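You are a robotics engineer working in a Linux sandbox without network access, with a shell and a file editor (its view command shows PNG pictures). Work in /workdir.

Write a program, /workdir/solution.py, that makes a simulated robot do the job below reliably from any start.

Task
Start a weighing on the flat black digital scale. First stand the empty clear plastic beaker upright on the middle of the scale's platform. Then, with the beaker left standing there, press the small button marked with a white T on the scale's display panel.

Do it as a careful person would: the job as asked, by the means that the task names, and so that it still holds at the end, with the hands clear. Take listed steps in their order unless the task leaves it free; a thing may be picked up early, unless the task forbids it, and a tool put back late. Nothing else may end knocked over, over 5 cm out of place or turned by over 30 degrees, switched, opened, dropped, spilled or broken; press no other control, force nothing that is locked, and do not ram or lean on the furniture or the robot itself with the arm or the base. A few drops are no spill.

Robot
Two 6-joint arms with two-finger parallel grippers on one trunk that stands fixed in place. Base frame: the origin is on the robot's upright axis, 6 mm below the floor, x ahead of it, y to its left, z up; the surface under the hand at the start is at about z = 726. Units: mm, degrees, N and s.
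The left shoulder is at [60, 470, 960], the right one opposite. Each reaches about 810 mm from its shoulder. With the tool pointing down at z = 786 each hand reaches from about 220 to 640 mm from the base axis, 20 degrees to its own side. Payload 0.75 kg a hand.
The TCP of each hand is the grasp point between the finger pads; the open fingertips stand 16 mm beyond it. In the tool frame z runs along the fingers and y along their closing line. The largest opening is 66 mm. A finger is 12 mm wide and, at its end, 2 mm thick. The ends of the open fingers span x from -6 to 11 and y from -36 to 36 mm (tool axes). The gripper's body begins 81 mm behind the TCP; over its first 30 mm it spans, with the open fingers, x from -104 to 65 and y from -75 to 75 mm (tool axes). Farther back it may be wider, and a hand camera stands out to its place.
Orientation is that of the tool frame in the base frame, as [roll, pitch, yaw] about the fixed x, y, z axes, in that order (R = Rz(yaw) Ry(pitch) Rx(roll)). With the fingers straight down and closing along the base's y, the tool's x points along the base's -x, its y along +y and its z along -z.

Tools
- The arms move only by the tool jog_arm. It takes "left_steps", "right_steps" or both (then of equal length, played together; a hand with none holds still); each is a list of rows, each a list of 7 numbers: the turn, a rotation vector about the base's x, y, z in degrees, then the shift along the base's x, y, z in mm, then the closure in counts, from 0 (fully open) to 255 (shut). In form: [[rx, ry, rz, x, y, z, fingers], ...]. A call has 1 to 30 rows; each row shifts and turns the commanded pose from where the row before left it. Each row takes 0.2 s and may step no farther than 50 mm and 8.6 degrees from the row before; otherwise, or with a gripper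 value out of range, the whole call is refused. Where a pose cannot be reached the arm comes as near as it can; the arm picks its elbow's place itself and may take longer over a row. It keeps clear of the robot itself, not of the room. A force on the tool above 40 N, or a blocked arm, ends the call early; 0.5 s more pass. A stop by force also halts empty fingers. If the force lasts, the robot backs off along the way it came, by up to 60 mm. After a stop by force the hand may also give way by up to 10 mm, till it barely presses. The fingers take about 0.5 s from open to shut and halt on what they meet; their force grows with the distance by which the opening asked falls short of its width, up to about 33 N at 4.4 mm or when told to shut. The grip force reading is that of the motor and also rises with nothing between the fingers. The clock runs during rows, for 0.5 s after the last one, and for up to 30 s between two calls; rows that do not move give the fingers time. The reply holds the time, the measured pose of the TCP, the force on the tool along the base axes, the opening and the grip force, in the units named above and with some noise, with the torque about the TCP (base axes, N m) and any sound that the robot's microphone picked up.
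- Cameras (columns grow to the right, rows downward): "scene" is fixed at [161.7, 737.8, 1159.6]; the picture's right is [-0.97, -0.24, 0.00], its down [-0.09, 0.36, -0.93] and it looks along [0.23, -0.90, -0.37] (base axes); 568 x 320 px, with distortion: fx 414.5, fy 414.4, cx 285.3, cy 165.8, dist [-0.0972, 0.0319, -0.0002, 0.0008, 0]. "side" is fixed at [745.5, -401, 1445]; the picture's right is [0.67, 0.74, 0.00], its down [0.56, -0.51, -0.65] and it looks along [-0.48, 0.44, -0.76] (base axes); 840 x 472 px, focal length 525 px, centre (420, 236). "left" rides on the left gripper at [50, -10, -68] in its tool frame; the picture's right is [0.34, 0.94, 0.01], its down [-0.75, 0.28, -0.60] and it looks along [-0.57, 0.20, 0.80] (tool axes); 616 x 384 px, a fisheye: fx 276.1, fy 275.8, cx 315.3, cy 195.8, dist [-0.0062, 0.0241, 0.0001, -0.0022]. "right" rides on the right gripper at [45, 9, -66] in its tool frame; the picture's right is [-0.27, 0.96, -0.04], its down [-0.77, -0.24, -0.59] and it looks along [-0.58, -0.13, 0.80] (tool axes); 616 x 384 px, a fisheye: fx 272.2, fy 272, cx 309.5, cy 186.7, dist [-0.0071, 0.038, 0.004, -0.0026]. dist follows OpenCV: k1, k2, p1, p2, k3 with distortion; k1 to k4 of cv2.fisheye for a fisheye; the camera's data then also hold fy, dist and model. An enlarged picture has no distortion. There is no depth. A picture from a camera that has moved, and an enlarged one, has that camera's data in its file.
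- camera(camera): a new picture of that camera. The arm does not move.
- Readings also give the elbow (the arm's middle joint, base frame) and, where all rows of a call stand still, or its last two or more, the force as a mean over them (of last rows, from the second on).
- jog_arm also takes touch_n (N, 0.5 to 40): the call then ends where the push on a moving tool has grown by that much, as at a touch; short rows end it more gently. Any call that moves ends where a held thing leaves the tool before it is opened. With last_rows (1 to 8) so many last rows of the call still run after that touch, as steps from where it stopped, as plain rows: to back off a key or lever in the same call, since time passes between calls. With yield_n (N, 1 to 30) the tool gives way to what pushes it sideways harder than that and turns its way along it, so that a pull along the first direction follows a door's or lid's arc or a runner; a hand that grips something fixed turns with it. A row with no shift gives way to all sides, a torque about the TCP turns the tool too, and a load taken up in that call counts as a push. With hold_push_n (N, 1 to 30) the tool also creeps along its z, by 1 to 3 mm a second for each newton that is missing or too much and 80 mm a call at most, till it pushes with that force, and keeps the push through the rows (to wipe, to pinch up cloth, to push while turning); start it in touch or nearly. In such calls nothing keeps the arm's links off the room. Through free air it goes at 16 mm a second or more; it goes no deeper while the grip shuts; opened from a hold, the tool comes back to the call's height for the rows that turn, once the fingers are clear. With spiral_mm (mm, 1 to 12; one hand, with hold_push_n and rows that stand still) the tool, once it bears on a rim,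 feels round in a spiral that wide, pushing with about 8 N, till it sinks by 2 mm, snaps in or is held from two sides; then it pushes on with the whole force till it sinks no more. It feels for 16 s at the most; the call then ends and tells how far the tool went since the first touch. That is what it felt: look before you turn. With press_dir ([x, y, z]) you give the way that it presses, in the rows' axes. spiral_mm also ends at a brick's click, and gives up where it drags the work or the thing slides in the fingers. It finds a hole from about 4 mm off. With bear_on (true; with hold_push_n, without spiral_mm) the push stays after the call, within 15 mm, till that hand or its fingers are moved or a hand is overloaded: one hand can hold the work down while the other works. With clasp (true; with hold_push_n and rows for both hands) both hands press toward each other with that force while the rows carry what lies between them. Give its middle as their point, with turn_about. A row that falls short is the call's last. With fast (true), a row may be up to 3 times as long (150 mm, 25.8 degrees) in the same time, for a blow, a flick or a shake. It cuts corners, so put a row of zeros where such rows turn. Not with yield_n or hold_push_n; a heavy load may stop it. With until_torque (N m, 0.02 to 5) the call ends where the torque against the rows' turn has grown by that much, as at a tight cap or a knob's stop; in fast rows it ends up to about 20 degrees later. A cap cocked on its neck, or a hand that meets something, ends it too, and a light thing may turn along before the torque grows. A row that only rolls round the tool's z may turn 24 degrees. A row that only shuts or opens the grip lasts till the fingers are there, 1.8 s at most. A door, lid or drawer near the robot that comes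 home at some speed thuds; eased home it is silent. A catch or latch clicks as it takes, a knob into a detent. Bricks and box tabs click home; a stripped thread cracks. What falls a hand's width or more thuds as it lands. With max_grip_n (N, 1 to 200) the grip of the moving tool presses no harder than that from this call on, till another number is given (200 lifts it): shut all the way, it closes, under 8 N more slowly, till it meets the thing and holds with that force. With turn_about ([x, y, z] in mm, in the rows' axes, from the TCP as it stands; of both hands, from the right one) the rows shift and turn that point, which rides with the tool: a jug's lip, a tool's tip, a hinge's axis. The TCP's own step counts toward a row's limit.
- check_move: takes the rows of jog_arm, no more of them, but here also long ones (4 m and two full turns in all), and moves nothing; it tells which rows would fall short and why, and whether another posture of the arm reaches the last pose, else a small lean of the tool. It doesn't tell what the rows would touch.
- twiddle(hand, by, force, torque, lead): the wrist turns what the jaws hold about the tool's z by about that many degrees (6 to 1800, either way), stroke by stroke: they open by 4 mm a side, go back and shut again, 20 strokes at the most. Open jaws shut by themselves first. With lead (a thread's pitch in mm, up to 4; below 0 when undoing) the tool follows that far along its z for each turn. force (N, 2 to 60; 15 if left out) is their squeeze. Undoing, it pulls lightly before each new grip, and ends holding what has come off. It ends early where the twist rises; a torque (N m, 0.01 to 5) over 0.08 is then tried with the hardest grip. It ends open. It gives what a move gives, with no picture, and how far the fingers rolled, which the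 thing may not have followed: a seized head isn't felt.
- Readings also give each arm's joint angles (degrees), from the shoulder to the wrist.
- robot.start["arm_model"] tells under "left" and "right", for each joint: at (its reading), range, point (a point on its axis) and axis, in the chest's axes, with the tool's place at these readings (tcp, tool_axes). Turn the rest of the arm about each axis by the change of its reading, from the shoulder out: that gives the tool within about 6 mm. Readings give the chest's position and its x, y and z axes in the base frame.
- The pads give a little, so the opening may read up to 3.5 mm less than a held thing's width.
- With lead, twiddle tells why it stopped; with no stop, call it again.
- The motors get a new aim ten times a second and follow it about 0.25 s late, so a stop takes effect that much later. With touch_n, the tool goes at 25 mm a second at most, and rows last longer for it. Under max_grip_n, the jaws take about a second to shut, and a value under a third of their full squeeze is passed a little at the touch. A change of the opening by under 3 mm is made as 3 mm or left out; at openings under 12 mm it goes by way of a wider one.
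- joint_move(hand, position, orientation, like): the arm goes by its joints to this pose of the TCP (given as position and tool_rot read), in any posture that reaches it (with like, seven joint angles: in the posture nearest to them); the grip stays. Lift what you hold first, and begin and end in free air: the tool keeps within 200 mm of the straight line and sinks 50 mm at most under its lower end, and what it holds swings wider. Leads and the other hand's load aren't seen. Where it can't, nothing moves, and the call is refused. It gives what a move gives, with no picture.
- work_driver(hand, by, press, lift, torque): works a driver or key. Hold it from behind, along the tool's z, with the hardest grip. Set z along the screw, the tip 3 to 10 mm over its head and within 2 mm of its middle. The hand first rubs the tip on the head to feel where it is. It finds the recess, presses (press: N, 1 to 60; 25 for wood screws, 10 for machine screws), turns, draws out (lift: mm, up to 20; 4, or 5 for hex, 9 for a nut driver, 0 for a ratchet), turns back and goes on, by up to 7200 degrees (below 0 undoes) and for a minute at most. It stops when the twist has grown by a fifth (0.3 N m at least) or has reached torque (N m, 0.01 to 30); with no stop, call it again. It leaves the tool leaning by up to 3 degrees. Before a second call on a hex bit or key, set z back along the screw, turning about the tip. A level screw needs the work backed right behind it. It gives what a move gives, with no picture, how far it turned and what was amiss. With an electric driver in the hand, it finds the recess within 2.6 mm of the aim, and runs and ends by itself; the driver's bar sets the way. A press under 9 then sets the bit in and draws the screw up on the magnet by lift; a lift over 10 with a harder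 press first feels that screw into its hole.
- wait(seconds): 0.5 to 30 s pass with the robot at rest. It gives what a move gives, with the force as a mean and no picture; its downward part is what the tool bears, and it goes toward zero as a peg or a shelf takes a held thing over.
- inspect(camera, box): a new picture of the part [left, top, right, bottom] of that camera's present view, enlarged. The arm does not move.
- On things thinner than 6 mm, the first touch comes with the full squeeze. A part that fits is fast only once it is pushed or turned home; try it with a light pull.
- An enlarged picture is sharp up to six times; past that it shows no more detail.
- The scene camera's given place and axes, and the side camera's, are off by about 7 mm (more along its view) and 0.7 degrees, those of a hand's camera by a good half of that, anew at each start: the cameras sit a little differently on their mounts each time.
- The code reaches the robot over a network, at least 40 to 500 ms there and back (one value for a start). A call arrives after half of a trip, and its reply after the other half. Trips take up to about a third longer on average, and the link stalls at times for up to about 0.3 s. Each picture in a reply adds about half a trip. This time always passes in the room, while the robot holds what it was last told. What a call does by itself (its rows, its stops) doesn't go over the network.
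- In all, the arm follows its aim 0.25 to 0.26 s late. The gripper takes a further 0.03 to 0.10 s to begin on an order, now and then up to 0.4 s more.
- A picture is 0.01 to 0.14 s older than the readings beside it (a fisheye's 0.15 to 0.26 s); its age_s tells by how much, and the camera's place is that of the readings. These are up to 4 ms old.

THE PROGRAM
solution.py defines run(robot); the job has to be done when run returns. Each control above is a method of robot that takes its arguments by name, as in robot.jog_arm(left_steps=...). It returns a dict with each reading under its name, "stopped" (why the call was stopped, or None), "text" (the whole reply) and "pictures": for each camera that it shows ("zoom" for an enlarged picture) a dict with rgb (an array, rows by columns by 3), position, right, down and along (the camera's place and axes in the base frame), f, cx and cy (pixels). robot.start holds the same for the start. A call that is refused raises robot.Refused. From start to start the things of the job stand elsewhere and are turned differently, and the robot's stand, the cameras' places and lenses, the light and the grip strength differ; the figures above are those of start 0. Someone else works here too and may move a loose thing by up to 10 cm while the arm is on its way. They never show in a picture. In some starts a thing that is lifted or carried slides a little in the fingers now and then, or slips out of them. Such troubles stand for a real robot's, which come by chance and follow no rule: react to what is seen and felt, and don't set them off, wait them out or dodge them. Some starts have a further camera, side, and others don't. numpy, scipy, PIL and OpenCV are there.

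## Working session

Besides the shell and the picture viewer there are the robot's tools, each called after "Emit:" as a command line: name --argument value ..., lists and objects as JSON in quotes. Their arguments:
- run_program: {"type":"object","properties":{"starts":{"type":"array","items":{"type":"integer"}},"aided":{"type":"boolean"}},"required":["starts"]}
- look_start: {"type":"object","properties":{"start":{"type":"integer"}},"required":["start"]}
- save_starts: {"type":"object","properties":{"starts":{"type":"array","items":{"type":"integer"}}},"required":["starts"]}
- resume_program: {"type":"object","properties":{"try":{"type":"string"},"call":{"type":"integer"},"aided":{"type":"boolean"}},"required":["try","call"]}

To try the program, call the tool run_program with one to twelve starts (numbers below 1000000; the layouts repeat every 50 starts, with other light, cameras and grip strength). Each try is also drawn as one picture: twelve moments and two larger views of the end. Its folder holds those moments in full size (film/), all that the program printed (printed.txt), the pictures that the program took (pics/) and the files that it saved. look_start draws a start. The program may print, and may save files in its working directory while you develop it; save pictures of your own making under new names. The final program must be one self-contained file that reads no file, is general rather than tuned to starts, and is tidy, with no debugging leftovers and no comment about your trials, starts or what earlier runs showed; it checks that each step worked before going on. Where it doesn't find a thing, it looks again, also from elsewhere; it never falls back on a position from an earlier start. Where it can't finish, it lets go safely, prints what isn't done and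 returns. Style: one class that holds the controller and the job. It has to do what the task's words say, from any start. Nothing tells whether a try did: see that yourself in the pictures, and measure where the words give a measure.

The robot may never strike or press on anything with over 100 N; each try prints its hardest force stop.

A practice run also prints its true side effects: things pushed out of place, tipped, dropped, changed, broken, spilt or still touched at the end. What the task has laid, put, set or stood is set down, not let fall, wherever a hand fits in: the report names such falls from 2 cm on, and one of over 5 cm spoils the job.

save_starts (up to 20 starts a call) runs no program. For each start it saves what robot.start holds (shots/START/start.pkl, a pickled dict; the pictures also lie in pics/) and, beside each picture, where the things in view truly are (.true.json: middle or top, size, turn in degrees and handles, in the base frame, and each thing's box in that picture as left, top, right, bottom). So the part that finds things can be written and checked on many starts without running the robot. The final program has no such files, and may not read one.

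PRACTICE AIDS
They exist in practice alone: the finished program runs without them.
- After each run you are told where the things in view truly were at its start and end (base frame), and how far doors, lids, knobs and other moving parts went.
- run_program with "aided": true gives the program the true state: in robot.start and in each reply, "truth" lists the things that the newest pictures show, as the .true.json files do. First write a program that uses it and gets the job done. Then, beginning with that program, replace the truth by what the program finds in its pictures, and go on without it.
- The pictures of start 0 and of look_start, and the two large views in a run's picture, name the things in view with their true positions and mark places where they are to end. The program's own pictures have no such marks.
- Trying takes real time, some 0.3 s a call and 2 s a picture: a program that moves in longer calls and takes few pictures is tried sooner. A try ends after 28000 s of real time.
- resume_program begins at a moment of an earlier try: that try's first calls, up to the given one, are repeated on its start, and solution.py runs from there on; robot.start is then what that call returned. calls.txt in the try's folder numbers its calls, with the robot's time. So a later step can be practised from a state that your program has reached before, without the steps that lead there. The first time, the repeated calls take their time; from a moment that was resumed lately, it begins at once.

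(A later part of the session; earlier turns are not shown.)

```bash
cd /workdir && wc -l vis.py job.py wrap.py && cat vis.py
```

```text
  401 vis.py
  493 job.py
   43 wrap.py
  937 total
"""Stand the plastic beaker on the scale's platform, then press the tare button."""
from types import SimpleNamespace

import cv2
import numpy as np
from scipy import ndimage
from scipy.spatial.transform import Rotation

UP = np.array([0.0, 0.0, 1.0])
COUNTER_GUESS = 726.0  # nominal height, only to begin the first search

# The scale in its own frame: origin in the middle of its top, y away from the display.
SCALE_HALF = np.array([85.0, 110.0])
SCALE_CORNER = 20.0
SCALE_HEIGHT = 18.0
DISPLAY = np.array([0.0, -87.6, 0.0])
DISPLAY_HALF = np.array([30.5, 12.4])
BUTTON = np.array([55.0, -86.3, 2.6])
PLATFORM = np.array([0.0, 18.0, 0.0])

# The beaker in its own frame: origin in the middle of its rim, z up.
RIM_RADIUS = 33.0
RIM_HEIGHT = 91.0
FOOT_RADIUS = 27.0
FLOOR_DEPTH = 89.0

# The arms. TIP is the middle of the fingertips in the tool frame.
SIDES = {"left": 1.0, "right": -1.0}
JOINTS = [0, 1, 3, 4, 5, 6]
TIP = np.array([4.0, 0.0, 16.0])
HAND_LENGTH = 200.0
STRETCH = 578.0
OPEN = 66.0

# The pinch on the beaker's wall: leans of the tool, opening, depth under the rim and squeeze.
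LEANS = (35.0, 42.0, 50.0)
STRADDLE = 36.0
PINCH_DEPTH = 16.0
SQUEEZE = 20.0

# How far a guess of the scale's pose may be off (degrees, then mm): at first sight, and once seen.
UNKNOWN = (3, 3, 30, 50, 50, 50)
TRACKED = (1, 1, 10, 30, 30, 4)


def unit(v):
    return v / np.linalg.norm(v, axis=-1, keepdims=True)


def turn(degrees):
    """Rotation matrix of a rotation vector given in degrees."""
    return Rotation.from_rotvec(np.asarray(degrees, float), degrees=True).as_matrix()


def frame(rotation, origin):
    pose = np.eye(4)
    pose[:3, :3], pose[:3, 3] = rotation, origin
    return pose


def apply(pose, points):
    return np.asarray(points, float) @ pose[:3, :3].T + pose[:3, 3]


def moved(pose, step):
    """A pose after a step: a rotation vector about its origin, then a shift, both in base axes."""
    return frame(turn(step[:3]) @ pose[:3, :3], pose[:3, 3] + step[3:])


def difference(pose, start):
    """The step that takes start to pose."""
    spin = Rotation.from_matrix(pose[:3, :3] @ start[:3, :3].T).as_rotvec(degrees=True)
    return np.r_[spin, pose[:3, 3] - start[:3, 3]]


def raised(pose, height):
    return frame(pose[:3, :3], pose[:3, 3] + height * UP)


def swing(a, b):
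    """Rotation vector, in degrees, of the shortest turn from direction a to direction b."""
    axis = np.cross(a, b)
    sine = np.linalg.norm(axis)
    return axis / max(sine, 1e-9) * np.degrees(np.arctan2(sine, a @ b))


def trace(corners, step):
    """Rows of [point, tangent] along a polyline that has its bright side on the left."""
    corners = np.asarray(corners, float)
    rows = []
    for a, b in zip(corners[:-1], corners[1:]):
        count = max(1, round(np.linalg.norm(b - a) / step))
        rows += [np.r_[a + (b - a) * (i + 0.5) / count, unit(b - a)] for i in range(count)]
    return np.array(rows)


def ring(radius, height, count):
    a = np.linspace(0, 2 * np.pi, count, endpoint=False)
    return np.c_[radius * np.cos(a), radius * np.sin(a), np.full(count, height),
                 -np.sin(a), np.cos(a), np.zeros(count)]


def scale_outline():
    corners = []
    for quarter, signs in enumerate([(1, 1), (1, -1), (-1, -1), (-1, 1)]):
        for a in np.radians(np.linspace(90, 0, 4) - 90 * quarter):
            xy = (SCALE_HALF - SCALE_CORNER) * signs + SCALE_CORNER * np.array([np.cos(a), np.sin(a)])
            corners.append([*xy, -1.5])
    return trace(corners + corners[:1], 6.0)


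def display_outline():
    signs = [(-1, -1), (1, -1), (1, 1), (-1, 1), (-1, -1)]
    return trace([DISPLAY + np.r_[DISPLAY_HALF * s, 0] for s in signs], 4.0)


def finger_outline(width):
    """Silhouette of both fingers near their tips, in the tool frame."""
    side = np.array([[12.5, 11.1, -4], [9.2, 0, 16], [-1.2, 0, 16], [-8.0, 1.8, -4]]) + [0, width / 2, 0]
    return np.vstack([trace(side * [1, -1, 1], 1.5), trace(side[::-1], 1.5)])


SCALE_EDGES = scale_outline()
DISPLAY_EDGES = display_outline()
RIM = ring(RIM_RADIUS, 0.0, 90)


def project(view, points):
    """Pixels at which base-frame points show in a view."""
    lens = view.lens
    x, y, z = np.moveaxis((np.asarray(points, float) - view.pose[:3, 3]) @ view.pose[:3, :3], -1, 0)
    k = lens.get("dist")
    if lens.get("model") == "fisheye":
        r = np.hypot(x, y) + 1e-9
        t = np.minimum(np.arctan2(r, z), 1.6)
        gain = t * np.polyval([k[3], k[2], k[1], k[0], 1], t * t) / r
        u, v = x * gain, y * gain
    else:
        u, v = x / np.maximum(z, 1.0), y / np.maximum(z, 1.0)
        if k is not None:
            r2 = u * u + v * v
            gain = np.polyval([k[4], k[1], k[0], 1], r2)
            u, v = (u * gain + 2 * k[2] * u * v + k[3] * (r2 + 2 * u * u),
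                    v * gain + 2 * k[3] * u * v + k[2] * (r2 + 2 * v * v))
    return np.stack([lens["cx"] + lens["f"] * u, lens["cy"] + lens.get("fy", lens["f"]) * v], -1)


def sample(image, pixels):
    grid = np.clip(pixels, -9, 9999).astype(np.float32)
    return cv2.remap(image, grid if grid.ndim == 3 else grid[None], None,
                     cv2.INTER_LINEAR).reshape(pixels.shape[:-1])


def make_view(picture):
    """A picture with its camera's pose and a mask of the pixels that show the room."""
    u, _, vt = np.linalg.svd(np.array([picture["right"], picture["down"], picture["along"]], float).T)
    rgb = np.asarray(picture["rgb"], np.float32)
    rows, columns = np.indices(rgb.shape[:2])
    free = np.ones(rgb.shape[:2], np.float32)
    if picture.get("model") == "fisheye":
        radius = np.hypot(columns - picture["cx"], rows - picture["cy"])
        black = cv2.blur(rgb.max(2), (5, 5)) < 9
        free[ndimage.binary_dilation(black & (radius > 0.46 * rgb.shape[1]), iterations=7)] = 0
    free[:3] = free[-3:] = free[:, :3] = free[:, -3:] = 0
    return SimpleNamespace(lens=picture, pose=frame(u @ vt, picture["position"]),
                           grey=rgb.mean(2), blue=rgb @ np.float32([0, 0.25, 0.75]), free=free)


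def mask_fingers(view, tool, width, margin):
    """Strike the fingers, as a chain of boxes from tip to root, from the view's mask."""
    sections = [(16, -1.2, 9.2, 0, 0.5), (-18, -13, 15, 3, 19), (-28, -16, 24, 4, 24),
                (-40, -20, 28, 5, 28), (-70, -30, 28, 5, 34)]
    for side in (-1, 1):
        boxes = [[(x, side * (width / 2 + y), z) for x in np.linspace(x0, x1, 3) for y in (y0, y1)]
                 for z, x0, x1, y0, y1 in sections]
        for near, far in zip(boxes[:-1], boxes[1:]):
            hull = cv2.convexHull(project(view, apply(tool, near + far)).astype(np.int32))
            cv2.fillConvexPoly(view.free, hull, 0)
            cv2.polylines(view.free, [hull], True, 0, 2 * margin)


def image_normals(view, pose, model):
    pixels = project(view, apply(pose, model[:, :3]))
    tangents = unit(project(view, apply(pose, model[:, :3] + 0.5 * model[:, 3:])) - pixels + 1e-9)
    return pixels, tangents[:, ::-1] * [1, -1]


def seek(view, pose, model, reach, line):
    """Look across each model point for a dark-to-bright edge, or for a bright line that wide.

    Returns the pixels found, the directions searched, and which points were in view and found.
    """
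    pixels, normals = image_normals(view, pose, model)
    sigma = 1.0
    if line:
        distance = np.linalg.norm(pose[:3, 3] - view.pose[:3, 3])
        sigma = float(np.clip(0.45 * line * view.lens["f"] / distance, 1.0, 5.0))
    steps = np.arange(-round(2 * reach + 6 * sigma), round(2 * reach + 6 * sigma) + 1) / 2
    across = pixels[:, None] + steps[None, :, None] * normals[:, None]
    along = (normals[:, ::-1] * [1, -1])[:, None]
    profile = np.mean([sample(view.blue if line else view.grey, across + k * sigma * along)
                       for k in (-1, 0, 1)], 0)
    smooth = ndimage.gaussian_filter1d(profile, 2 * sigma, axis=1)
    if line:
        flank = round(3 * sigma)
        fine = ndimage.gaussian_filter1d(profile, sigma, axis=1)
        strength = (fine - np.maximum(np.roll(fine, flank, 1), np.roll(fine, -flank, 1))) / (smooth + 10)
        response = -ndimage.gaussian_filter1d(profile, 2 * sigma, axis=1, order=2)
        least = 0.025
    else:
        response = ndimage.gaussian_filter1d(profile, 2 * sigma, axis=1, order=1)
        strength = 5 * response / (smooth + 10)
        least = 0.12
    peaks = (response >= np.roll(response, 1, 1)) & (response > np.roll(response, -1, 1))
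    peaks &= (np.abs(steps) <= reach) & (strength > least) & (sample(view.free, across) > 0.99)
    merit = np.where(peaks, strength * (1 - 0.5 * (steps / reach) ** 2), 0)
    index, best = np.arange(len(model)), np.clip(merit.argmax(1), 1, len(steps) - 2)
    before, at, after = (response[index, best + k] for k in (-1, 0, 1))
    offset = steps[best] + np.clip(0.25 * (after - before) / np.maximum(2 * at - before - after, 1e-6), -0.3, 0.3)
    visible = sample(view.free, pixels) > 0.99
    return pixels + offset[:, None] * normals, normals, visible, visible & (merit[index, best] > 0)


def fit(view, guess, model, reaches, doubt, line=0.0):
    """Refine a model's pose in a view, searching as many pixels wide as each of reaches says.

    doubt tells how far off the guess may be: three angles, then three lengths.
    """
    pose = guess.copy()

    def errors(trial):
        gaps = ((project(view, apply(trial, model[found, :3])) - targets[found]) * normals[found]).sum(1)
        return np.r_[gaps, difference(trial, guess) / doubt]

    for reach in reaches:
        targets, normals, _, found = seek(view, pose, model, reach, line)
        for _ in range(3):
            error = errors(pose)
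            slopes = np.array([errors(moved(pose, step)) - error for step in 0.01 * np.eye(6)]).T / 0.01
            weight = np.ones(len(error))
            weight[:-6] = 0.7 / np.sqrt(1 + (error[:-6] / (0.25 * reach)) ** 2)
            pose = moved(pose, np.linalg.lstsq(slopes * weight[:, None], -error * weight, rcond=None)[0])
    targets, normals, visible, found = seek(view, pose, model, 2.0, line)
    return SimpleNamespace(pose=pose, model=model, visible=visible, found=found, seen=found.mean(),
                           match=found.sum() / max(visible.sum(), 1))


def plan_view(view, image, height, centre, span, step):
    """The picture laid out on a level plane; also the plane's points and which of them show."""
    axis = np.arange(-span, span, step)
    x, y = np.meshgrid(centre[0] + axis, centre[1] + axis)
    points = np.stack([x, y, np.full_like(x, height)], -1)
    pixels = project(view, points)
    return np.log(sample(image, pixels) + 10), points, sample(view.free, pixels) > 0.99


def correlate(maps, offsets, weights):
    """Sum of each map under a sparse template with its column of weights."""
    half = int(np.abs(offsets).max()) + 2
    cells = np.round(offsets).astype(int) + half
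    total = 0
    for layer, weight in zip(maps, weights.T):
        kernel = np.zeros((2 * half + 1, 2 * half + 1), np.float32)
        np.add.at(kernel, (cells[:, 1], cells[:, 0]), weight / len(cells))
        total = total + cv2.filter2D(layer.astype(np.float32), -1, kernel, borderType=cv2.BORDER_CONSTANT)
    return total


def best_cells(scores, count, apart):
    """(layer, row, column) of the highest separate peaks in a stack of score maps."""
    top = scores.max(0)
    rows, columns = np.nonzero((top == ndimage.maximum_filter(top, apart)) & (top > 0.5 * top.max()))
    order = np.argsort(-top[rows, columns])[:count]
    return [(scores[:, r, c].argmax(), r, c) for r, c in zip(rows[order], columns[order])]


def best_fit(fits):
    return max(filter(None, fits), key=lambda result: result.match * result.seen, default=None)


def fit_scale(view, guess, doubt):
    """The scale near a guess, or None. Edges whose side wall faces the camera are left out."""
    eye = apply(np.linalg.inv(guess), view.pose[:3, 3])
    facing = (unit(eye - SCALE_EDGES[:, :3]) * np.cross(UP, SCALE_EDGES[:, 3:])).sum(1)
    model = np.vstack([DISPLAY_EDGES, SCALE_EDGES[facing < 0.3]])
    result = fit(view, guess, model, (20, 14, 9, 6, 4, 3, 2), doubt)
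    count = len(DISPLAY_EDGES)
    result.display = result.found[:count].mean()
    tangents = model[result.found, 3:5]
    pinned = np.linalg.eigvalsh(tangents.T @ tangents)[0] > 8
    agrees = result.match > 0.8 and result.visible[:count].mean() - result.display < 0.3
    return result if pinned and agrees else None


def find_scale(view, height, heading=None):
    """Search a view for the scale, whose top is at about that height.

    Its display must show, unless a rough heading tells which way round it lies.
    """
    level, points, shown = plan_view(view, view.grey, height, view.pose[:2, 3], 450, 3.0)
    gy, gx = np.gradient(cv2.GaussianBlur(level, (0, 0), 0.8))
    soft = ndimage.binary_erosion(shown, iterations=2) / np.sqrt(gx * gx + gy * gy + 0.08 ** 2)
    maps = [cv2.GaussianBlur(g * soft, (0, 0), 1.2) for g in (gx, gy)]
    model = np.vstack([SCALE_EDGES, DISPLAY_EDGES])
    yaws = np.arange(0, 360, 5) if heading is None else heading + np.arange(-40, 41, 4)
    turns = [turn(yaw * UP) for yaw in yaws]
    scores = np.array([correlate(maps, (model[:, :3] @ r.T)[:, :2] / 3.0, np.cross(UP, model[:, 3:] @ r.T))
                       for r in turns])
    doubt = UNKNOWN if heading is None else TRACKED
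    fits = [fit_scale(view, frame(turns[k], points[r, c]), doubt) for k, r, c in best_cells(scores, 4, 7)]
    return best_fit(f for f in fits if f and (f.display > 0.6 or heading is not None))


def fit_rim(view, guess, sway=3.0):
    """The beaker's rim near a guess whose axis is good to sway degrees, or None."""
    result = fit(view, guess, RIM, (8, 6, 4, 3, 2), (sway, sway, sway, 50, 50, 50), line=2.6)
    return result if result.match > 0.82 and result.seen > 0.35 else None


def find_rim(view, height):
    """Search a view for the beaker's rim, a bright ring at about that height."""
    eye = view.pose[:3, 3]
    level, points, shown = plan_view(view, view.blue, height, eye, min(1.5 * abs(eye[2] - height) + 40, 360), 1.0)
    gy, gx = np.gradient(cv2.GaussianBlur(level, (0, 0), 1.5))
    (gxy, gxx), gyy = np.gradient(gx), np.gradient(gy, axis=0)
    soft = (ndimage.binary_erosion(shown, iterations=3) & (gxx + gyy < 0)) / np.sqrt(
        gxx ** 2 + 2 * gxy ** 2 + gyy ** 2 + 0.5 * (gx ** 2 + gy ** 2) + 0.006 ** 2)
    maps = [-g * soft for g in (gxx, gxy, gyy)]
    x, y = ring(1.0, 0.0, 160)[:, :2].T
    sizes = np.arange(0.8, 1.24, 0.025)
    weights = np.c_[x * x - 0.4, 2 * x * y, y * y - 0.4]
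    scores = np.array([correlate(maps, np.c_[x, y] * RIM_RADIUS * size, weights) for size in sizes])
    fits = [fit_rim(view, frame(np.eye(3), eye + (points[r, c] - eye) / sizes[k]))
            for k, r, c in best_cells(scores, 4, 9)]
    return best_fit(f for f in fits if f and abs(f.pose[2, 3] - height) < 45)


def beaker_axis(view, rim):
    """The beaker's axis, from where the ring of its floor shows under the rim, or None."""
    free = view.free.copy()
    band = 5 + 4 * view.lens["f"] / np.linalg.norm(rim[:3, 3] - view.pose[:3, 3])
    cv2.polylines(free, [project(view, apply(rim, RIM[:, :3])).round().astype(np.int32)], True, 0, int(band))
    gy, gx = np.gradient(cv2.GaussianBlur(np.log(view.blue + 10), (0, 0), 1.0))
    soft = free / (gx * gx + gy * gy + 0.012 ** 2)
    straight, slanted = (cv2.GaussianBlur(g * soft, (0, 0), 1.2) for g in (gx * gx - gy * gy, 2 * gx * gy))
    steps = np.arange(-30, 30.1, 0.75)
    axes = unit(np.stack(np.meshgrid(steps, steps, [FLOOR_DEPTH]), -1).reshape(-1, 3))
    circle = ring(FOOT_RADIUS, 0.0, 48)[:, :3]
    floors = circle - (axes @ circle.T)[..., None] * UP - FLOOR_DEPTH * axes[:, None]
    pixels = project(view, apply(rim, floors))
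    ny, nx = np.moveaxis(unit(np.roll(pixels, 1, 1) - np.roll(pixels, -1, 1)) * [1, -1], -1, 0)
    scores = (sample(straight, pixels) * (nx * nx - ny * ny) + sample(slanted, pixels) * 2 * nx * ny).mean(1)
    rivals = scores[axes @ axes[scores.argmax()] < np.cos(np.radians(3.5))]
    clear = scores.max() > 0.12 and scores.max() > 1.3 * rivals.max()
    return rim[:3, :3] @ axes[scores.argmax()] if clear else None


def find_beaker(view, height):
    """The beaker whose rim is at about that height, or None; aligned tells if its axis was seen."""
    result = find_rim(view, height)
    aligned = False
    for _ in range(2):
        axis = result and beaker_axis(view, result.pose)
        better = axis is not None and fit_rim(view, frame(turn(swing(UP, axis)), result.pose[:3, 3]), 0.2)
        if not better:
            break
        result, aligned = better, True
    if result:
        result.aligned = aligned
    return result


def mask_beaker(view, rim):
    outline = np.vstack([ring(RIM_RADIUS + 3, 0.0, 24), ring(FOOT_RADIUS + 2, -RIM_HEIGHT, 24)])[:, :3]
    cv2.fillConvexPoly(view.free, cv2.convexHull(project(view, apply(rim, outline)).astype(np.int32)), 0)


def shows_zero(view, scale):
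    """Whether the display's figure is a lone 0; None where it can't be read."""
    x, y = np.meshgrid(np.arange(-28, 28.1, 0.5), np.arange(-4, 9.1, 0.5))
    pixels = project(view, apply(scale, DISPLAY + np.stack([x, y, 0 * x], -1)))
    face = sample(view.grey, pixels)
    ink = face < 0.7 * np.percentile(face, 80)
    columns = np.flatnonzero(ink.mean(0) > 0.08)
    if len(columns) < 12 or sample(view.free, pixels).mean() < 0.98:
        return None
    hollow = not ink[8:-8, columns[0] + 10].any()
    return bool(hollow and 25 < np.ptp(x[0, columns]) < 35)


def fit_fingers(view, tool, width):
    """Where the tool truly is in a hand camera's view, from the fingertips' silhouette."""
    model = finger_outline(width)
    level = cv2.GaussianBlur(np.log(view.grey + 10), (0, 0), 1.5)
    _, normals = image_normals(view, tool, model)
    axis = np.arange(-12, 12.1, 1.5)
    shifts = np.stack(np.meshgrid(axis, axis, axis), -1).reshape(-1, 3)
    pixels = project(view, apply(tool, model[None, :, :3] + shifts[:, None]))
    contrast = sample(level, pixels + 3 * normals) - sample(level, pixels - 3 * normals)
    guess = tool @ frame(np.eye(3), shifts[np.tanh(contrast / 0.6).mean(1).argmax()])
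    return fit(view, guess, model, (5, 4, 3, 2), (0.3, 0.3, 0.3, 20, 20, 20))
```

```bash
cd /workdir && cat job.py
```

```text
def flat(v):
    return np.asarray(v, float) * [1, 1, 0]


def foot(beaker):
    return apply(beaker, -RIM_HEIGHT * UP)


def heading(v):
    return np.degrees(np.arctan2(v[1], v[0]))


class Weighing:
    """The arm controller and the job. A step that fails raises RuntimeError and is tried anew."""

    def __init__(self, robot):
        self.robot = robot
        self.state = robot.start
        self.arms = robot.start["arm_model"]
        self.chest = frame(np.array(robot.start["chest axes"]).T, robot.start["chest position"])
        self.shoulder = {hand: apply(self.chest, self.arms[hand]["point"][1]) for hand in SIDES}
        self.opening = dict.fromkeys(SIDES, OPEN)
        self.lead = dict.fromkeys(SIDES, np.zeros(6))  # each joint's aim, within its friction band
        self.level = dict.fromkeys(SIDES, np.eye(3))  # turns the tool as read into the tool as seen
        self.mount = dict.fromkeys(SIDES, np.eye(4))  # corrects the camera's place on the hand
        self.mount_seen = dict.fromkeys(SIDES, 0.5)
        self.counter = COUNTER_GUESS
        self.scale = None
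        self.beaker = None
        self.load = None
        self.standing = False
        self.tared = False

    # ---- Moving ----

    def tool(self, hand, levelled=True):
        rotation = Rotation.from_euler("xyz", self.state[hand + "_tool_rot"], degrees=True).as_matrix()
        return frame(self.level[hand] @ rotation if levelled else rotation, self.state[hand + "_position"])

    def joints(self, hand):
        return np.array(self.state[hand + "_joint angles"])[JOINTS]

    def jacobian(self, hand, angles):
        """The tool's step for one degree of each joint."""
        arm, pose, axes, pivots = self.arms[hand], self.chest, [], []
        for index, angle in zip(JOINTS, angles):
            axis, point = unit(np.array(arm["axis"][index])), np.array(arm["point"][index])
            axes.append(pose[:3, :3] @ axis)
            pivots.append(apply(pose, point))
            rotation = turn(axis * (angle - arm["at"][index]))
            pose = pose @ frame(rotation, point - rotation @ point)
        return np.hstack([axes, np.radians(np.cross(axes, apply(pose, arm["tcp"]) - pivots))]).T

    def wrist(self, hand, pose):
        """The way from the shoulder to the wrist at a pose of the tool."""
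        return apply(pose, -HAND_LENGTH * UP) - self.shoulder[hand]

    def path(self, hand, target, stride):
        """Poses on the line to the target, rolling the way round that the wrist allows."""
        ends = []
        for pose in (self.tool(hand), target):
            lean = swing(-UP, pose[:3, 2])
            middle = heading(pose[:3, 3] - self.shoulder[hand]) - 90 * SIDES[hand]
            yaw = middle + (heading(turn(-lean) @ pose[:3, 0]) - middle + 180) % 360 - 180
            ends.append(np.r_[lean, yaw, pose[:3, 3]])
        change = ends[1] - ends[0]
        count = int(max(np.linalg.norm(change[4:]) / stride, np.linalg.norm(change[:4]) / 6.5)) + 2
        return [frame(turn(p[:3]) @ turn(p[3] * UP) @ np.diag([1.0, -1.0, -1.0]), p[4:])
                for p in np.linspace(*ends, count)]

    def jog(self, hand, steps, **options):
        closure = round(255 * (1 - self.opening[hand] / OPEN))
        rows = []
        for step in steps:
            parts = int(max(np.linalg.norm(step[:3]) / 8.4, np.linalg.norm(step[3:]) / 48)) + 1
            rows += [[*map(float, step / parts), closure]] * parts
        for first in range(0, len(rows), 30):
            self.state = self.robot.jog_arm(**{hand + "_steps": rows[first:first + 30]}, **options)
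            if self.state["stopped"]:
                self.lead[hand] = np.zeros(6)
                raise RuntimeError(self.state["stopped"])

    def move(self, hand, target, stride):
        """Go straight to a pose. A joint that reverses is first led across its friction band."""
        poses, angles, lead, steps = self.path(hand, target, stride), self.joints(hand), self.lead[hand], []
        for before, after in zip(poses, poses[1:]):
            shoulder_band = 0.25 + 0.0018 * np.linalg.norm(flat(self.wrist(hand, after)))
            band = np.array([0.15, shoulder_band, 0.48, 0.15, 0.28, 0.18])
            jacobian, step = self.jacobian(hand, angles), difference(after, before)
            change = np.linalg.solve(jacobian.T @ jacobian + 1e-4 * np.eye(6), jacobian.T @ step)
            wanted = np.clip(lead + 10 * change, -band, band)
            steps.append(step + jacobian @ (wanted - lead))
            angles, lead = angles + change, wanted
        self.jog(hand, steps)
        short = np.linalg.lstsq(self.jacobian(hand, self.joints(hand)), difference(target, self.tool(hand)),
                                rcond=1e-3)[0]
        self.lead[hand] = np.clip(lead + short, -band, band)

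    def reach(self, hand, target, stride=10.0, within=2.5):
        """Move, and correct by the readings till the tool is at the target."""
        for _ in range(4):
            self.move(hand, target, stride)
            error = difference(target, self.tool(hand))
            if np.linalg.norm(error[3:]) < within and np.linalg.norm(error[:3]) < within:
                return
        if np.linalg.norm(error[3:]) > within + 15:
            raise RuntimeError(f"the {hand} arm falls short")

    def travel(self, hand, target, within=15.0):
        """Go to a pose above the work, rising first if the hand is down among the things."""
        tool = self.tool(hand)
        clear = self.counter + SCALE_HEIGHT + RIM_HEIGHT + 70
        if tool[2, 3] < clear - 20:
            self.move(hand, raised(tool, clear - tool[2, 3]), 15.0)
        self.opening[hand] = OPEN
        self.reach(hand, target, 30.0, within)

    def grip(self, hand, opening):
        self.opening[hand] = opening
        self.jog(hand, [np.zeros(6)] * 3, max_grip_n=SQUEEZE)

    def attitude(self, hand, point, lean):
        """Fingers leaning away from the shoulder with the camera on top, where it looks down."""
        yaw = heading(point - self.shoulder[hand]) - 22 * SIDES[hand]
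        return turn(yaw * UP) @ turn([0, -lean, 0]) @ np.diag([1.0, -1.0, -1.0])

    def distance(self, hand, point):
        return np.linalg.norm(flat(point - self.shoulder[hand]))

    def nearer_hand(self, point):
        return min(SIDES, key=lambda hand: self.distance(hand, point))

    def park(self, hand):
        place = self.shoulder[hand] + [330, -90 * SIDES[hand], 40]
        if np.linalg.norm(self.tool(hand)[:3, 3] - place) > 30:
            self.travel(hand, frame(self.attitude(hand, place, 15), place), 25.0)

    def make_room(self, hand):
        self.park("left" if hand == "right" else "right")

    def hover(self, hand, point, height=250.0):
        """Bring the hand's camera over a point, or as near as the arm reaches."""
        rotation = self.attitude(hand, point, LEANS[0])
        pose = frame(rotation, flat(point) + (self.counter + height) * UP - 30 * unit(flat(rotation[:, 2])))
        wrist = self.wrist(hand, pose)
        excess = np.linalg.norm(flat(wrist)) - np.sqrt(STRETCH ** 2 - wrist[2] ** 2)
        pose[:3, 3] -= max(excess, 0) * unit(flat(wrist))
        self.make_room(hand)
        self.travel(hand, pose)

    # ---- Looking ----

    def look(self, hand, picture=None):
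        """A view from the hand's camera, whose place is corrected by where the fingertips show."""
        view = make_view(picture or self.robot.camera(camera=hand)["pictures"][hand])
        read, width = self.tool(hand, levelled=False), self.state[hand + "_width"]
        if self.mount_seen[hand] < 0.97 and width > OPEN - 2:
            fingers = fit_fingers(view, read, width)
            if fingers.seen > self.mount_seen[hand]:
                self.mount[hand], self.mount_seen[hand] = np.linalg.inv(fingers.pose) @ read, fingers.seen
        view.pose = self.tool(hand) @ self.mount[hand] @ np.linalg.inv(read) @ view.pose
        mask_fingers(view, self.tool(hand), width, 4)
        return view

    def level_by(self, hand, view, pose):
        """Correct the hand's tilt, and the view's, by a thing that stands level; returns its pose."""
        rotation, pivot = turn(swing(pose[:3, 2], UP)), self.tool(hand)[:3, 3]
        correction = frame(rotation, pivot - rotation @ pivot)
        self.level[hand] = rotation @ self.level[hand]
        view.pose = correction @ view.pose
        return correction @ pose

    def see_scale(self, hand, view):
        result = find_scale(view, self.counter + SCALE_HEIGHT)
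        if result and result.seen > 0.7:
            self.scale = self.level_by(hand, view, result.pose)
            self.counter = self.scale[2, 3] - SCALE_HEIGHT
        elif result:
            self.scale = result.pose
        return result is not None

    def see_beaker(self, hand, view):
        result = find_beaker(view, self.counter + RIM_HEIGHT + SCALE_HEIGHT / 2)
        if result:
            self.beaker = result.pose
        return result is not None

    def track_scale(self, view):
        """Follow the scale in a close view that shows only part of it."""
        yaw = heading(self.scale[:3, 0])
        result = (fit_scale(view, frame(turn(yaw * UP), self.scale[:3, 3]), TRACKED)
                  or find_scale(view, self.scale[2, 3], yaw))
        if result:
            self.scale = result.pose
        return result is not None

    def search(self, see, near, name, hand=None):
        """Look over near, then over the rest of the counter, till see finds its thing."""
        spots = [np.array([x, y, 0.0]) for x in (340, 450, 560) for y in (-320, -160, 0, 160, 320)]
        spots.sort(key=lambda spot: np.linalg.norm(flat(spot - near)))
        for index, spot in enumerate([near] + spots):
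            looker = hand if hand and index == 0 else self.nearer_hand(spot)
            self.hover(looker, spot)
            view = self.look(looker)
            if see(looker, view):
                return view
        raise RuntimeError(f"{name} is nowhere to be seen")

    def survey(self):
        """Know roughly where both things are, and where each camera sits on its hand."""
        middle = (self.shoulder["left"] + self.shoulder["right"]) / 2 + [390, 0, 0]
        for hand in SIDES:
            if self.mount_seen[hand] < 0.85:
                self.park(hand)
                self.look(hand)
        if self.scale is None:
            self.search(self.see_scale, middle, "the scale")
        if self.beaker is None:
            self.search(self.see_beaker, middle, "the beaker")

    def overview(self, hand):
        """See the whole scale from above with that hand."""
        for _ in range(3):
            before = self.scale[:3, 3]
            view = self.search(self.see_scale, before, "the scale", hand)
            if np.linalg.norm(flat(self.scale[:3, 3] - before)) < 40:
                break
        return view

    def beaker_stands(self, hand, within):
        """Whether the beaker stands upright within so many mm of the platform's middle."""
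        self.standing = False
        if not self.see_beaker(hand, self.overview(hand)):
            self.search(self.see_beaker, foot(self.beaker), "the standing beaker")
        offset = apply(np.linalg.inv(self.scale), self.beaker[:3, 3]) - PLATFORM - RIM_HEIGHT * UP
        self.standing = np.linalg.norm(flat(offset)) < within and abs(offset[2]) < 15
        return self.standing

    # ---- The beaker ----

    def plan(self):
        """The hand and lean for the next carry, and whether that hand gets to the platform."""
        start, goal = foot(self.beaker), apply(self.scale, PLATFORM)
        needed = max(self.distance(self.nearer_hand(point), point) for point in (start, goal))
        for lean in LEANS:
            span = STRETCH + np.hypot(HAND_LENGTH * np.sin(np.radians(lean)), RIM_RADIUS)
            if needed <= span:
                farthest = {hand: max(self.distance(hand, start), self.distance(hand, goal)) for hand in SIDES}
                hand = min(farthest, key=farthest.get)
                return (hand, lean, True) if farthest[hand] <= span else (self.nearer_hand(start), lean, False)
        raise RuntimeError("the beaker or the scale is out of reach")

    def handover_spot(self, view):
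        """A bare place on the counter, clear of the scale, that both hands reach."""
        middle = (self.shoulder["left"] + self.shoulder["right"]) / 2
        level, points, shown = plan_view(view, view.grey, self.counter, middle + [390, 0, 0], 260, 4.0)
        busy = shown & (np.hypot(*np.gradient(cv2.GaussianBlur(level, (0, 0), 1.0))) > 0.08)
        outside = np.abs(apply(np.linalg.inv(self.scale), points)[..., :2]) - SCALE_HALF
        cost = np.max([np.linalg.norm(flat(points - shoulder), axis=-1) for shoulder in self.shoulder.values()], 0)
        cost += 25 * (ndimage.distance_transform_edt(~busy) * 4.0 < RIM_RADIUS + 10)
        cost[np.linalg.norm(np.maximum(outside, 0), axis=-1) < FOOT_RADIUS + 35] = np.inf
        cost[points[..., 0] < middle[0] + 280] = np.inf
        return points.reshape(-1, 3)[cost.argmin()]

    def pinch_pose(self, hand, lean):
        """The tool astride the beaker's wall, with the beaker on the camera's side."""
        rotation = self.attitude(hand, self.beaker[:3, 3], lean)
        ahead = (PINCH_DEPTH + 4) / 2 * np.tan(np.radians(lean + 10)) * unit(flat(rotation[:, 2]))
        tips = self.beaker[:3, 3] + SIDES[hand] * (RIM_RADIUS - 3) * rotation[:, 1] + ahead - PINCH_DEPTH * UP
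        return frame(rotation, tips - rotation @ TIP)

    def pick_up(self, hand, lean):
        """Come down on the beaker in stages, looking at each, and pinch its wall."""
        heights, slack, stage = (110, 40, 0), (30, 10, 5), 0
        self.make_room(hand)
        for _ in range(12):
            aim = self.pinch_pose(hand, lean)
            if stage == 0:
                self.travel(hand, raised(aim, heights[0]))
            else:
                self.opening[hand] = STRADDLE
                self.reach(hand, raised(aim, heights[stage]))
            view = self.look(hand)
            result = find_beaker(view, self.beaker[2, 3])
            if result is None:
                self.search(self.see_beaker, foot(self.beaker), "the standing beaker", hand)
                raise RuntimeError("the beaker was not where it had been seen")
            self.beaker = result.pose
            if result.aligned and np.linalg.norm(swing(result.pose[:3, 2], UP)) < 7:
                self.beaker = self.level_by(hand, view, result.pose)
            if np.linalg.norm(self.pinch_pose(hand, lean)[:3, 3] - aim[:3, 3]) > 45:
                raise RuntimeError("the beaker has been moved")
            miss = np.linalg.norm(raised(self.pinch_pose(hand, lean), heights[stage])[:3, 3] - self.tool(hand)[:3, 3])
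            if miss < slack[stage]:
                stage += 1
            elif miss > 14:
                stage = 0
            if stage == len(heights):
                self.grip(hand, 0.0)
                self.load = SimpleNamespace(hand=hand, lean=lean, origin=foot(self.beaker),
                                            pose=np.linalg.inv(self.tool(hand)) @ self.beaker)
                self.check_grip()
                return
        raise RuntimeError("the fingers did not get astride the beaker's wall")

    def check_grip(self):
        if self.state[self.load.hand + "_width"] < 0.8:
            raise RuntimeError("the beaker is not between the fingers")

    def carried(self):
        return self.tool(self.load.hand) @ self.load.pose

    def see_load(self):
        """See how the beaker hangs in the fingers; returns the view with the beaker masked."""
        self.check_grip()
        view, expected = self.look(self.load.hand), self.carried()
        result = find_beaker(view, expected[2, 3])
        if result is None or np.linalg.norm(result.pose[:3, 3] - expected[:3, 3]) > 25:
            raise RuntimeError("the beaker does not show in the fingers")
        self.load.pose = np.linalg.inv(self.tool(self.load.hand)) @ result.pose
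        mask_beaker(view, result.pose)
        return view

    def carry(self, point, within=3.0):
        """Bring the beaker's foot to a point, turning the hand so that the beaker hangs upright."""
        load = self.load
        rotation = self.attitude(load.hand, point, load.lean)
        righting = swing(rotation @ load.pose[:3, 2], UP)
        rotation = turn(righting * min(1.0, 9 / (np.linalg.norm(righting) + 1e-9))) @ rotation
        self.reach(load.hand, frame(rotation, point - rotation @ foot(load.pose)), 14.0, within)
        self.check_grip()

    def lift(self, height):
        """Raise the beaker's foot to that height."""
        hand = self.load.hand
        self.reach(hand, raised(self.tool(hand), height - foot(self.carried())[2]), within=5.0)

    def set_down(self, point):
        """Lower the beaker till it meets the surface at that point, and let go of it."""
        hand = self.load.hand
        self.carry(point + 7 * UP)
        bearing = self.state[hand + "_force"][2]
        for _ in range(6):
            miss = point - foot(self.carried())
            self.move(hand, moved(self.tool(hand), np.r_[0, 0, 0, 0.5 * flat(miss) - 2.5 * UP]), 2.0)
            gap = foot(self.carried())[2] - point[2]
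            pushing = self.state[hand + "_force"][2] - max(bearing, 5) > 3.5
            if gap < -3 or (pushing and gap < 5):
                break
        self.release()

    def release(self):
        hand, self.beaker, self.load = self.load.hand, self.carried(), None
        self.grip(hand, STRADDLE)
        self.move(hand, raised(self.tool(hand), 70), 15.0)

    def transfer(self):
        """Carry the beaker onto the platform, or toward the other hand; returns the hand if it got there."""
        hand, lean, direct = self.plan()
        spot = self.handover_spot(self.overview(hand))
        if self.plan() != (hand, lean, direct):
            return None
        self.pick_up(hand, lean)
        above = self.scale[2, 3] + 22
        self.lift(max(above, self.load.origin[2] + 22))
        self.see_load()
        if not direct:
            self.carry(flat(spot) + above * UP, 6.0)
            self.see_load()
            self.set_down(flat(spot) + self.load.origin[2] * UP)
            return None
        for _ in range(5):
            self.carry(apply(self.scale, PLATFORM) + 22 * UP)
            if not self.track_scale(self.see_load()):
                raise RuntimeError("the scale does not show under the beaker")
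            if np.linalg.norm(flat(apply(self.scale, PLATFORM) - foot(self.carried()))) < 10:
                self.set_down(apply(self.scale, PLATFORM))
                return hand
        raise RuntimeError("the beaker did not get over the platform's middle")

    def stand_beaker(self):
        goal = apply(self.scale, PLATFORM)
        hand = self.nearer_hand(goal) if np.linalg.norm(flat(foot(self.beaker) - goal)) < 50 else None
        for attempt in range(8):
            if hand and self.beaker_stands(hand, 12 + attempt):
                return
            self.tared = False
            hand = self.transfer()
        raise RuntimeError("the beaker does not stand on the platform's middle")

    # ---- The button ----

    def press_pose(self, hand, height):
        """The fingertips so high over the button, with the hand leaning away from the beaker."""
        button = apply(self.scale, BUTTON)
        axis = np.cross(unit(flat(apply(self.scale, PLATFORM) - button)), UP)
        for lean in (12, 20, 28):
            rotation = turn(lean * axis) @ self.attitude(hand, button, 0)
            pose = frame(rotation, button - rotation @ (TIP - [1.5, 0, 0]))
            if np.linalg.norm(self.wrist(hand, pose)) < STRETCH:
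                break
        return raised(pose, height)

    def aim_at_button(self, hand):
        """Come down in stages, looking at each, till the fingertips are just over the button."""
        self.make_room(hand)
        self.travel(hand, self.press_pose(hand, 120))
        for height in (45, 12, 12, 12, 12, 12):
            if not self.track_scale(self.look(hand)):
                raise RuntimeError("the scale does not show under the hand")
            miss = self.press_pose(hand, 12)[:3, 3] - self.tool(hand)[:3, 3]
            if np.linalg.norm(flat(miss)) > 45:
                raise RuntimeError("the scale has been moved")
            if np.linalg.norm(flat(miss)) < 3.5 and abs(miss[2]) < 7:
                return
            self.reach(hand, self.press_pose(hand, height))
        raise RuntimeError("the fingertips did not get over the button")

    def press_tare(self):
        """Press till the button clicks or bottoms out, then read the display; returns the hand."""
        hand = self.nearer_hand(apply(self.scale, BUTTON))
        self.aim_at_button(hand)
        self.grip(hand, 0.0)
        clicked = False
        for _ in range(16):
            height = self.tool(hand)[2, 3] - self.press_pose(hand, 0)[2, 3]
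            if clicked or height < -12 or self.state[hand + "_force"][2] > 28:
                break
            self.move(hand, self.press_pose(hand, height - 3), 2.0)
            clicked = "click" in str(self.state.get("heard"))
        self.move(hand, self.press_pose(hand, 70), 15.0)
        self.grip(hand, OPEN)
        view = self.look(hand)
        zero = shows_zero(view, self.scale) if self.track_scale(view) else None
        self.tared = clicked if zero is None else zero
        if not self.tared:
            raise RuntimeError("the display has not gone to zero")
        return hand

    # ---- The job ----

    def attempt(self, step):
        """Run a step; tells whether it went through."""
        try:
            step()
        except (RuntimeError, self.robot.Refused) as trouble:
            print(f"Setback: {trouble}")
            return False
        return True

    def put_back(self):
        self.check_grip()
        origin = self.load.origin
        if np.linalg.norm(flat(origin - foot(self.carried()))) > 15:
            self.lift(self.scale[2, 3] + 25)
            self.carry(flat(origin) + (self.scale[2, 3] + 25) * UP, 6.0)
        self.set_down(origin)

    def let_go(self):
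        """Empty the hand after a setback: a beaker that is still held goes back where it stood."""
        if self.load and not self.attempt(self.put_back) and self.load:
            self.attempt(self.release)

    def work(self):
        self.survey()
        self.stand_beaker()
        if not self.tared and not self.beaker_stands(self.press_tare(), 22):
            raise RuntimeError("the beaker has left the platform's middle")

    def run(self):
        for hand in SIDES:
            view = self.look(hand, self.robot.start["pictures"].get(hand))
            self.see_scale(hand, view)
            if self.beaker is None:
                self.see_beaker(hand, view)
        for _ in range(8):
            if self.attempt(self.work):
                break
            self.let_go()
        for hand in SIDES:
            self.attempt(lambda: self.park(hand))
        if not self.standing:
            print("Not done: the beaker is not seen standing on the platform's middle, so no weighing is started.")
        elif not self.tared:
            print("Not done: the beaker stands on the scale, but the scale is not tared.")
        else:
            print("Done: the beaker stands on the scale and the scale is tared.")


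def run(robot):
    Weighing(robot).run()
```

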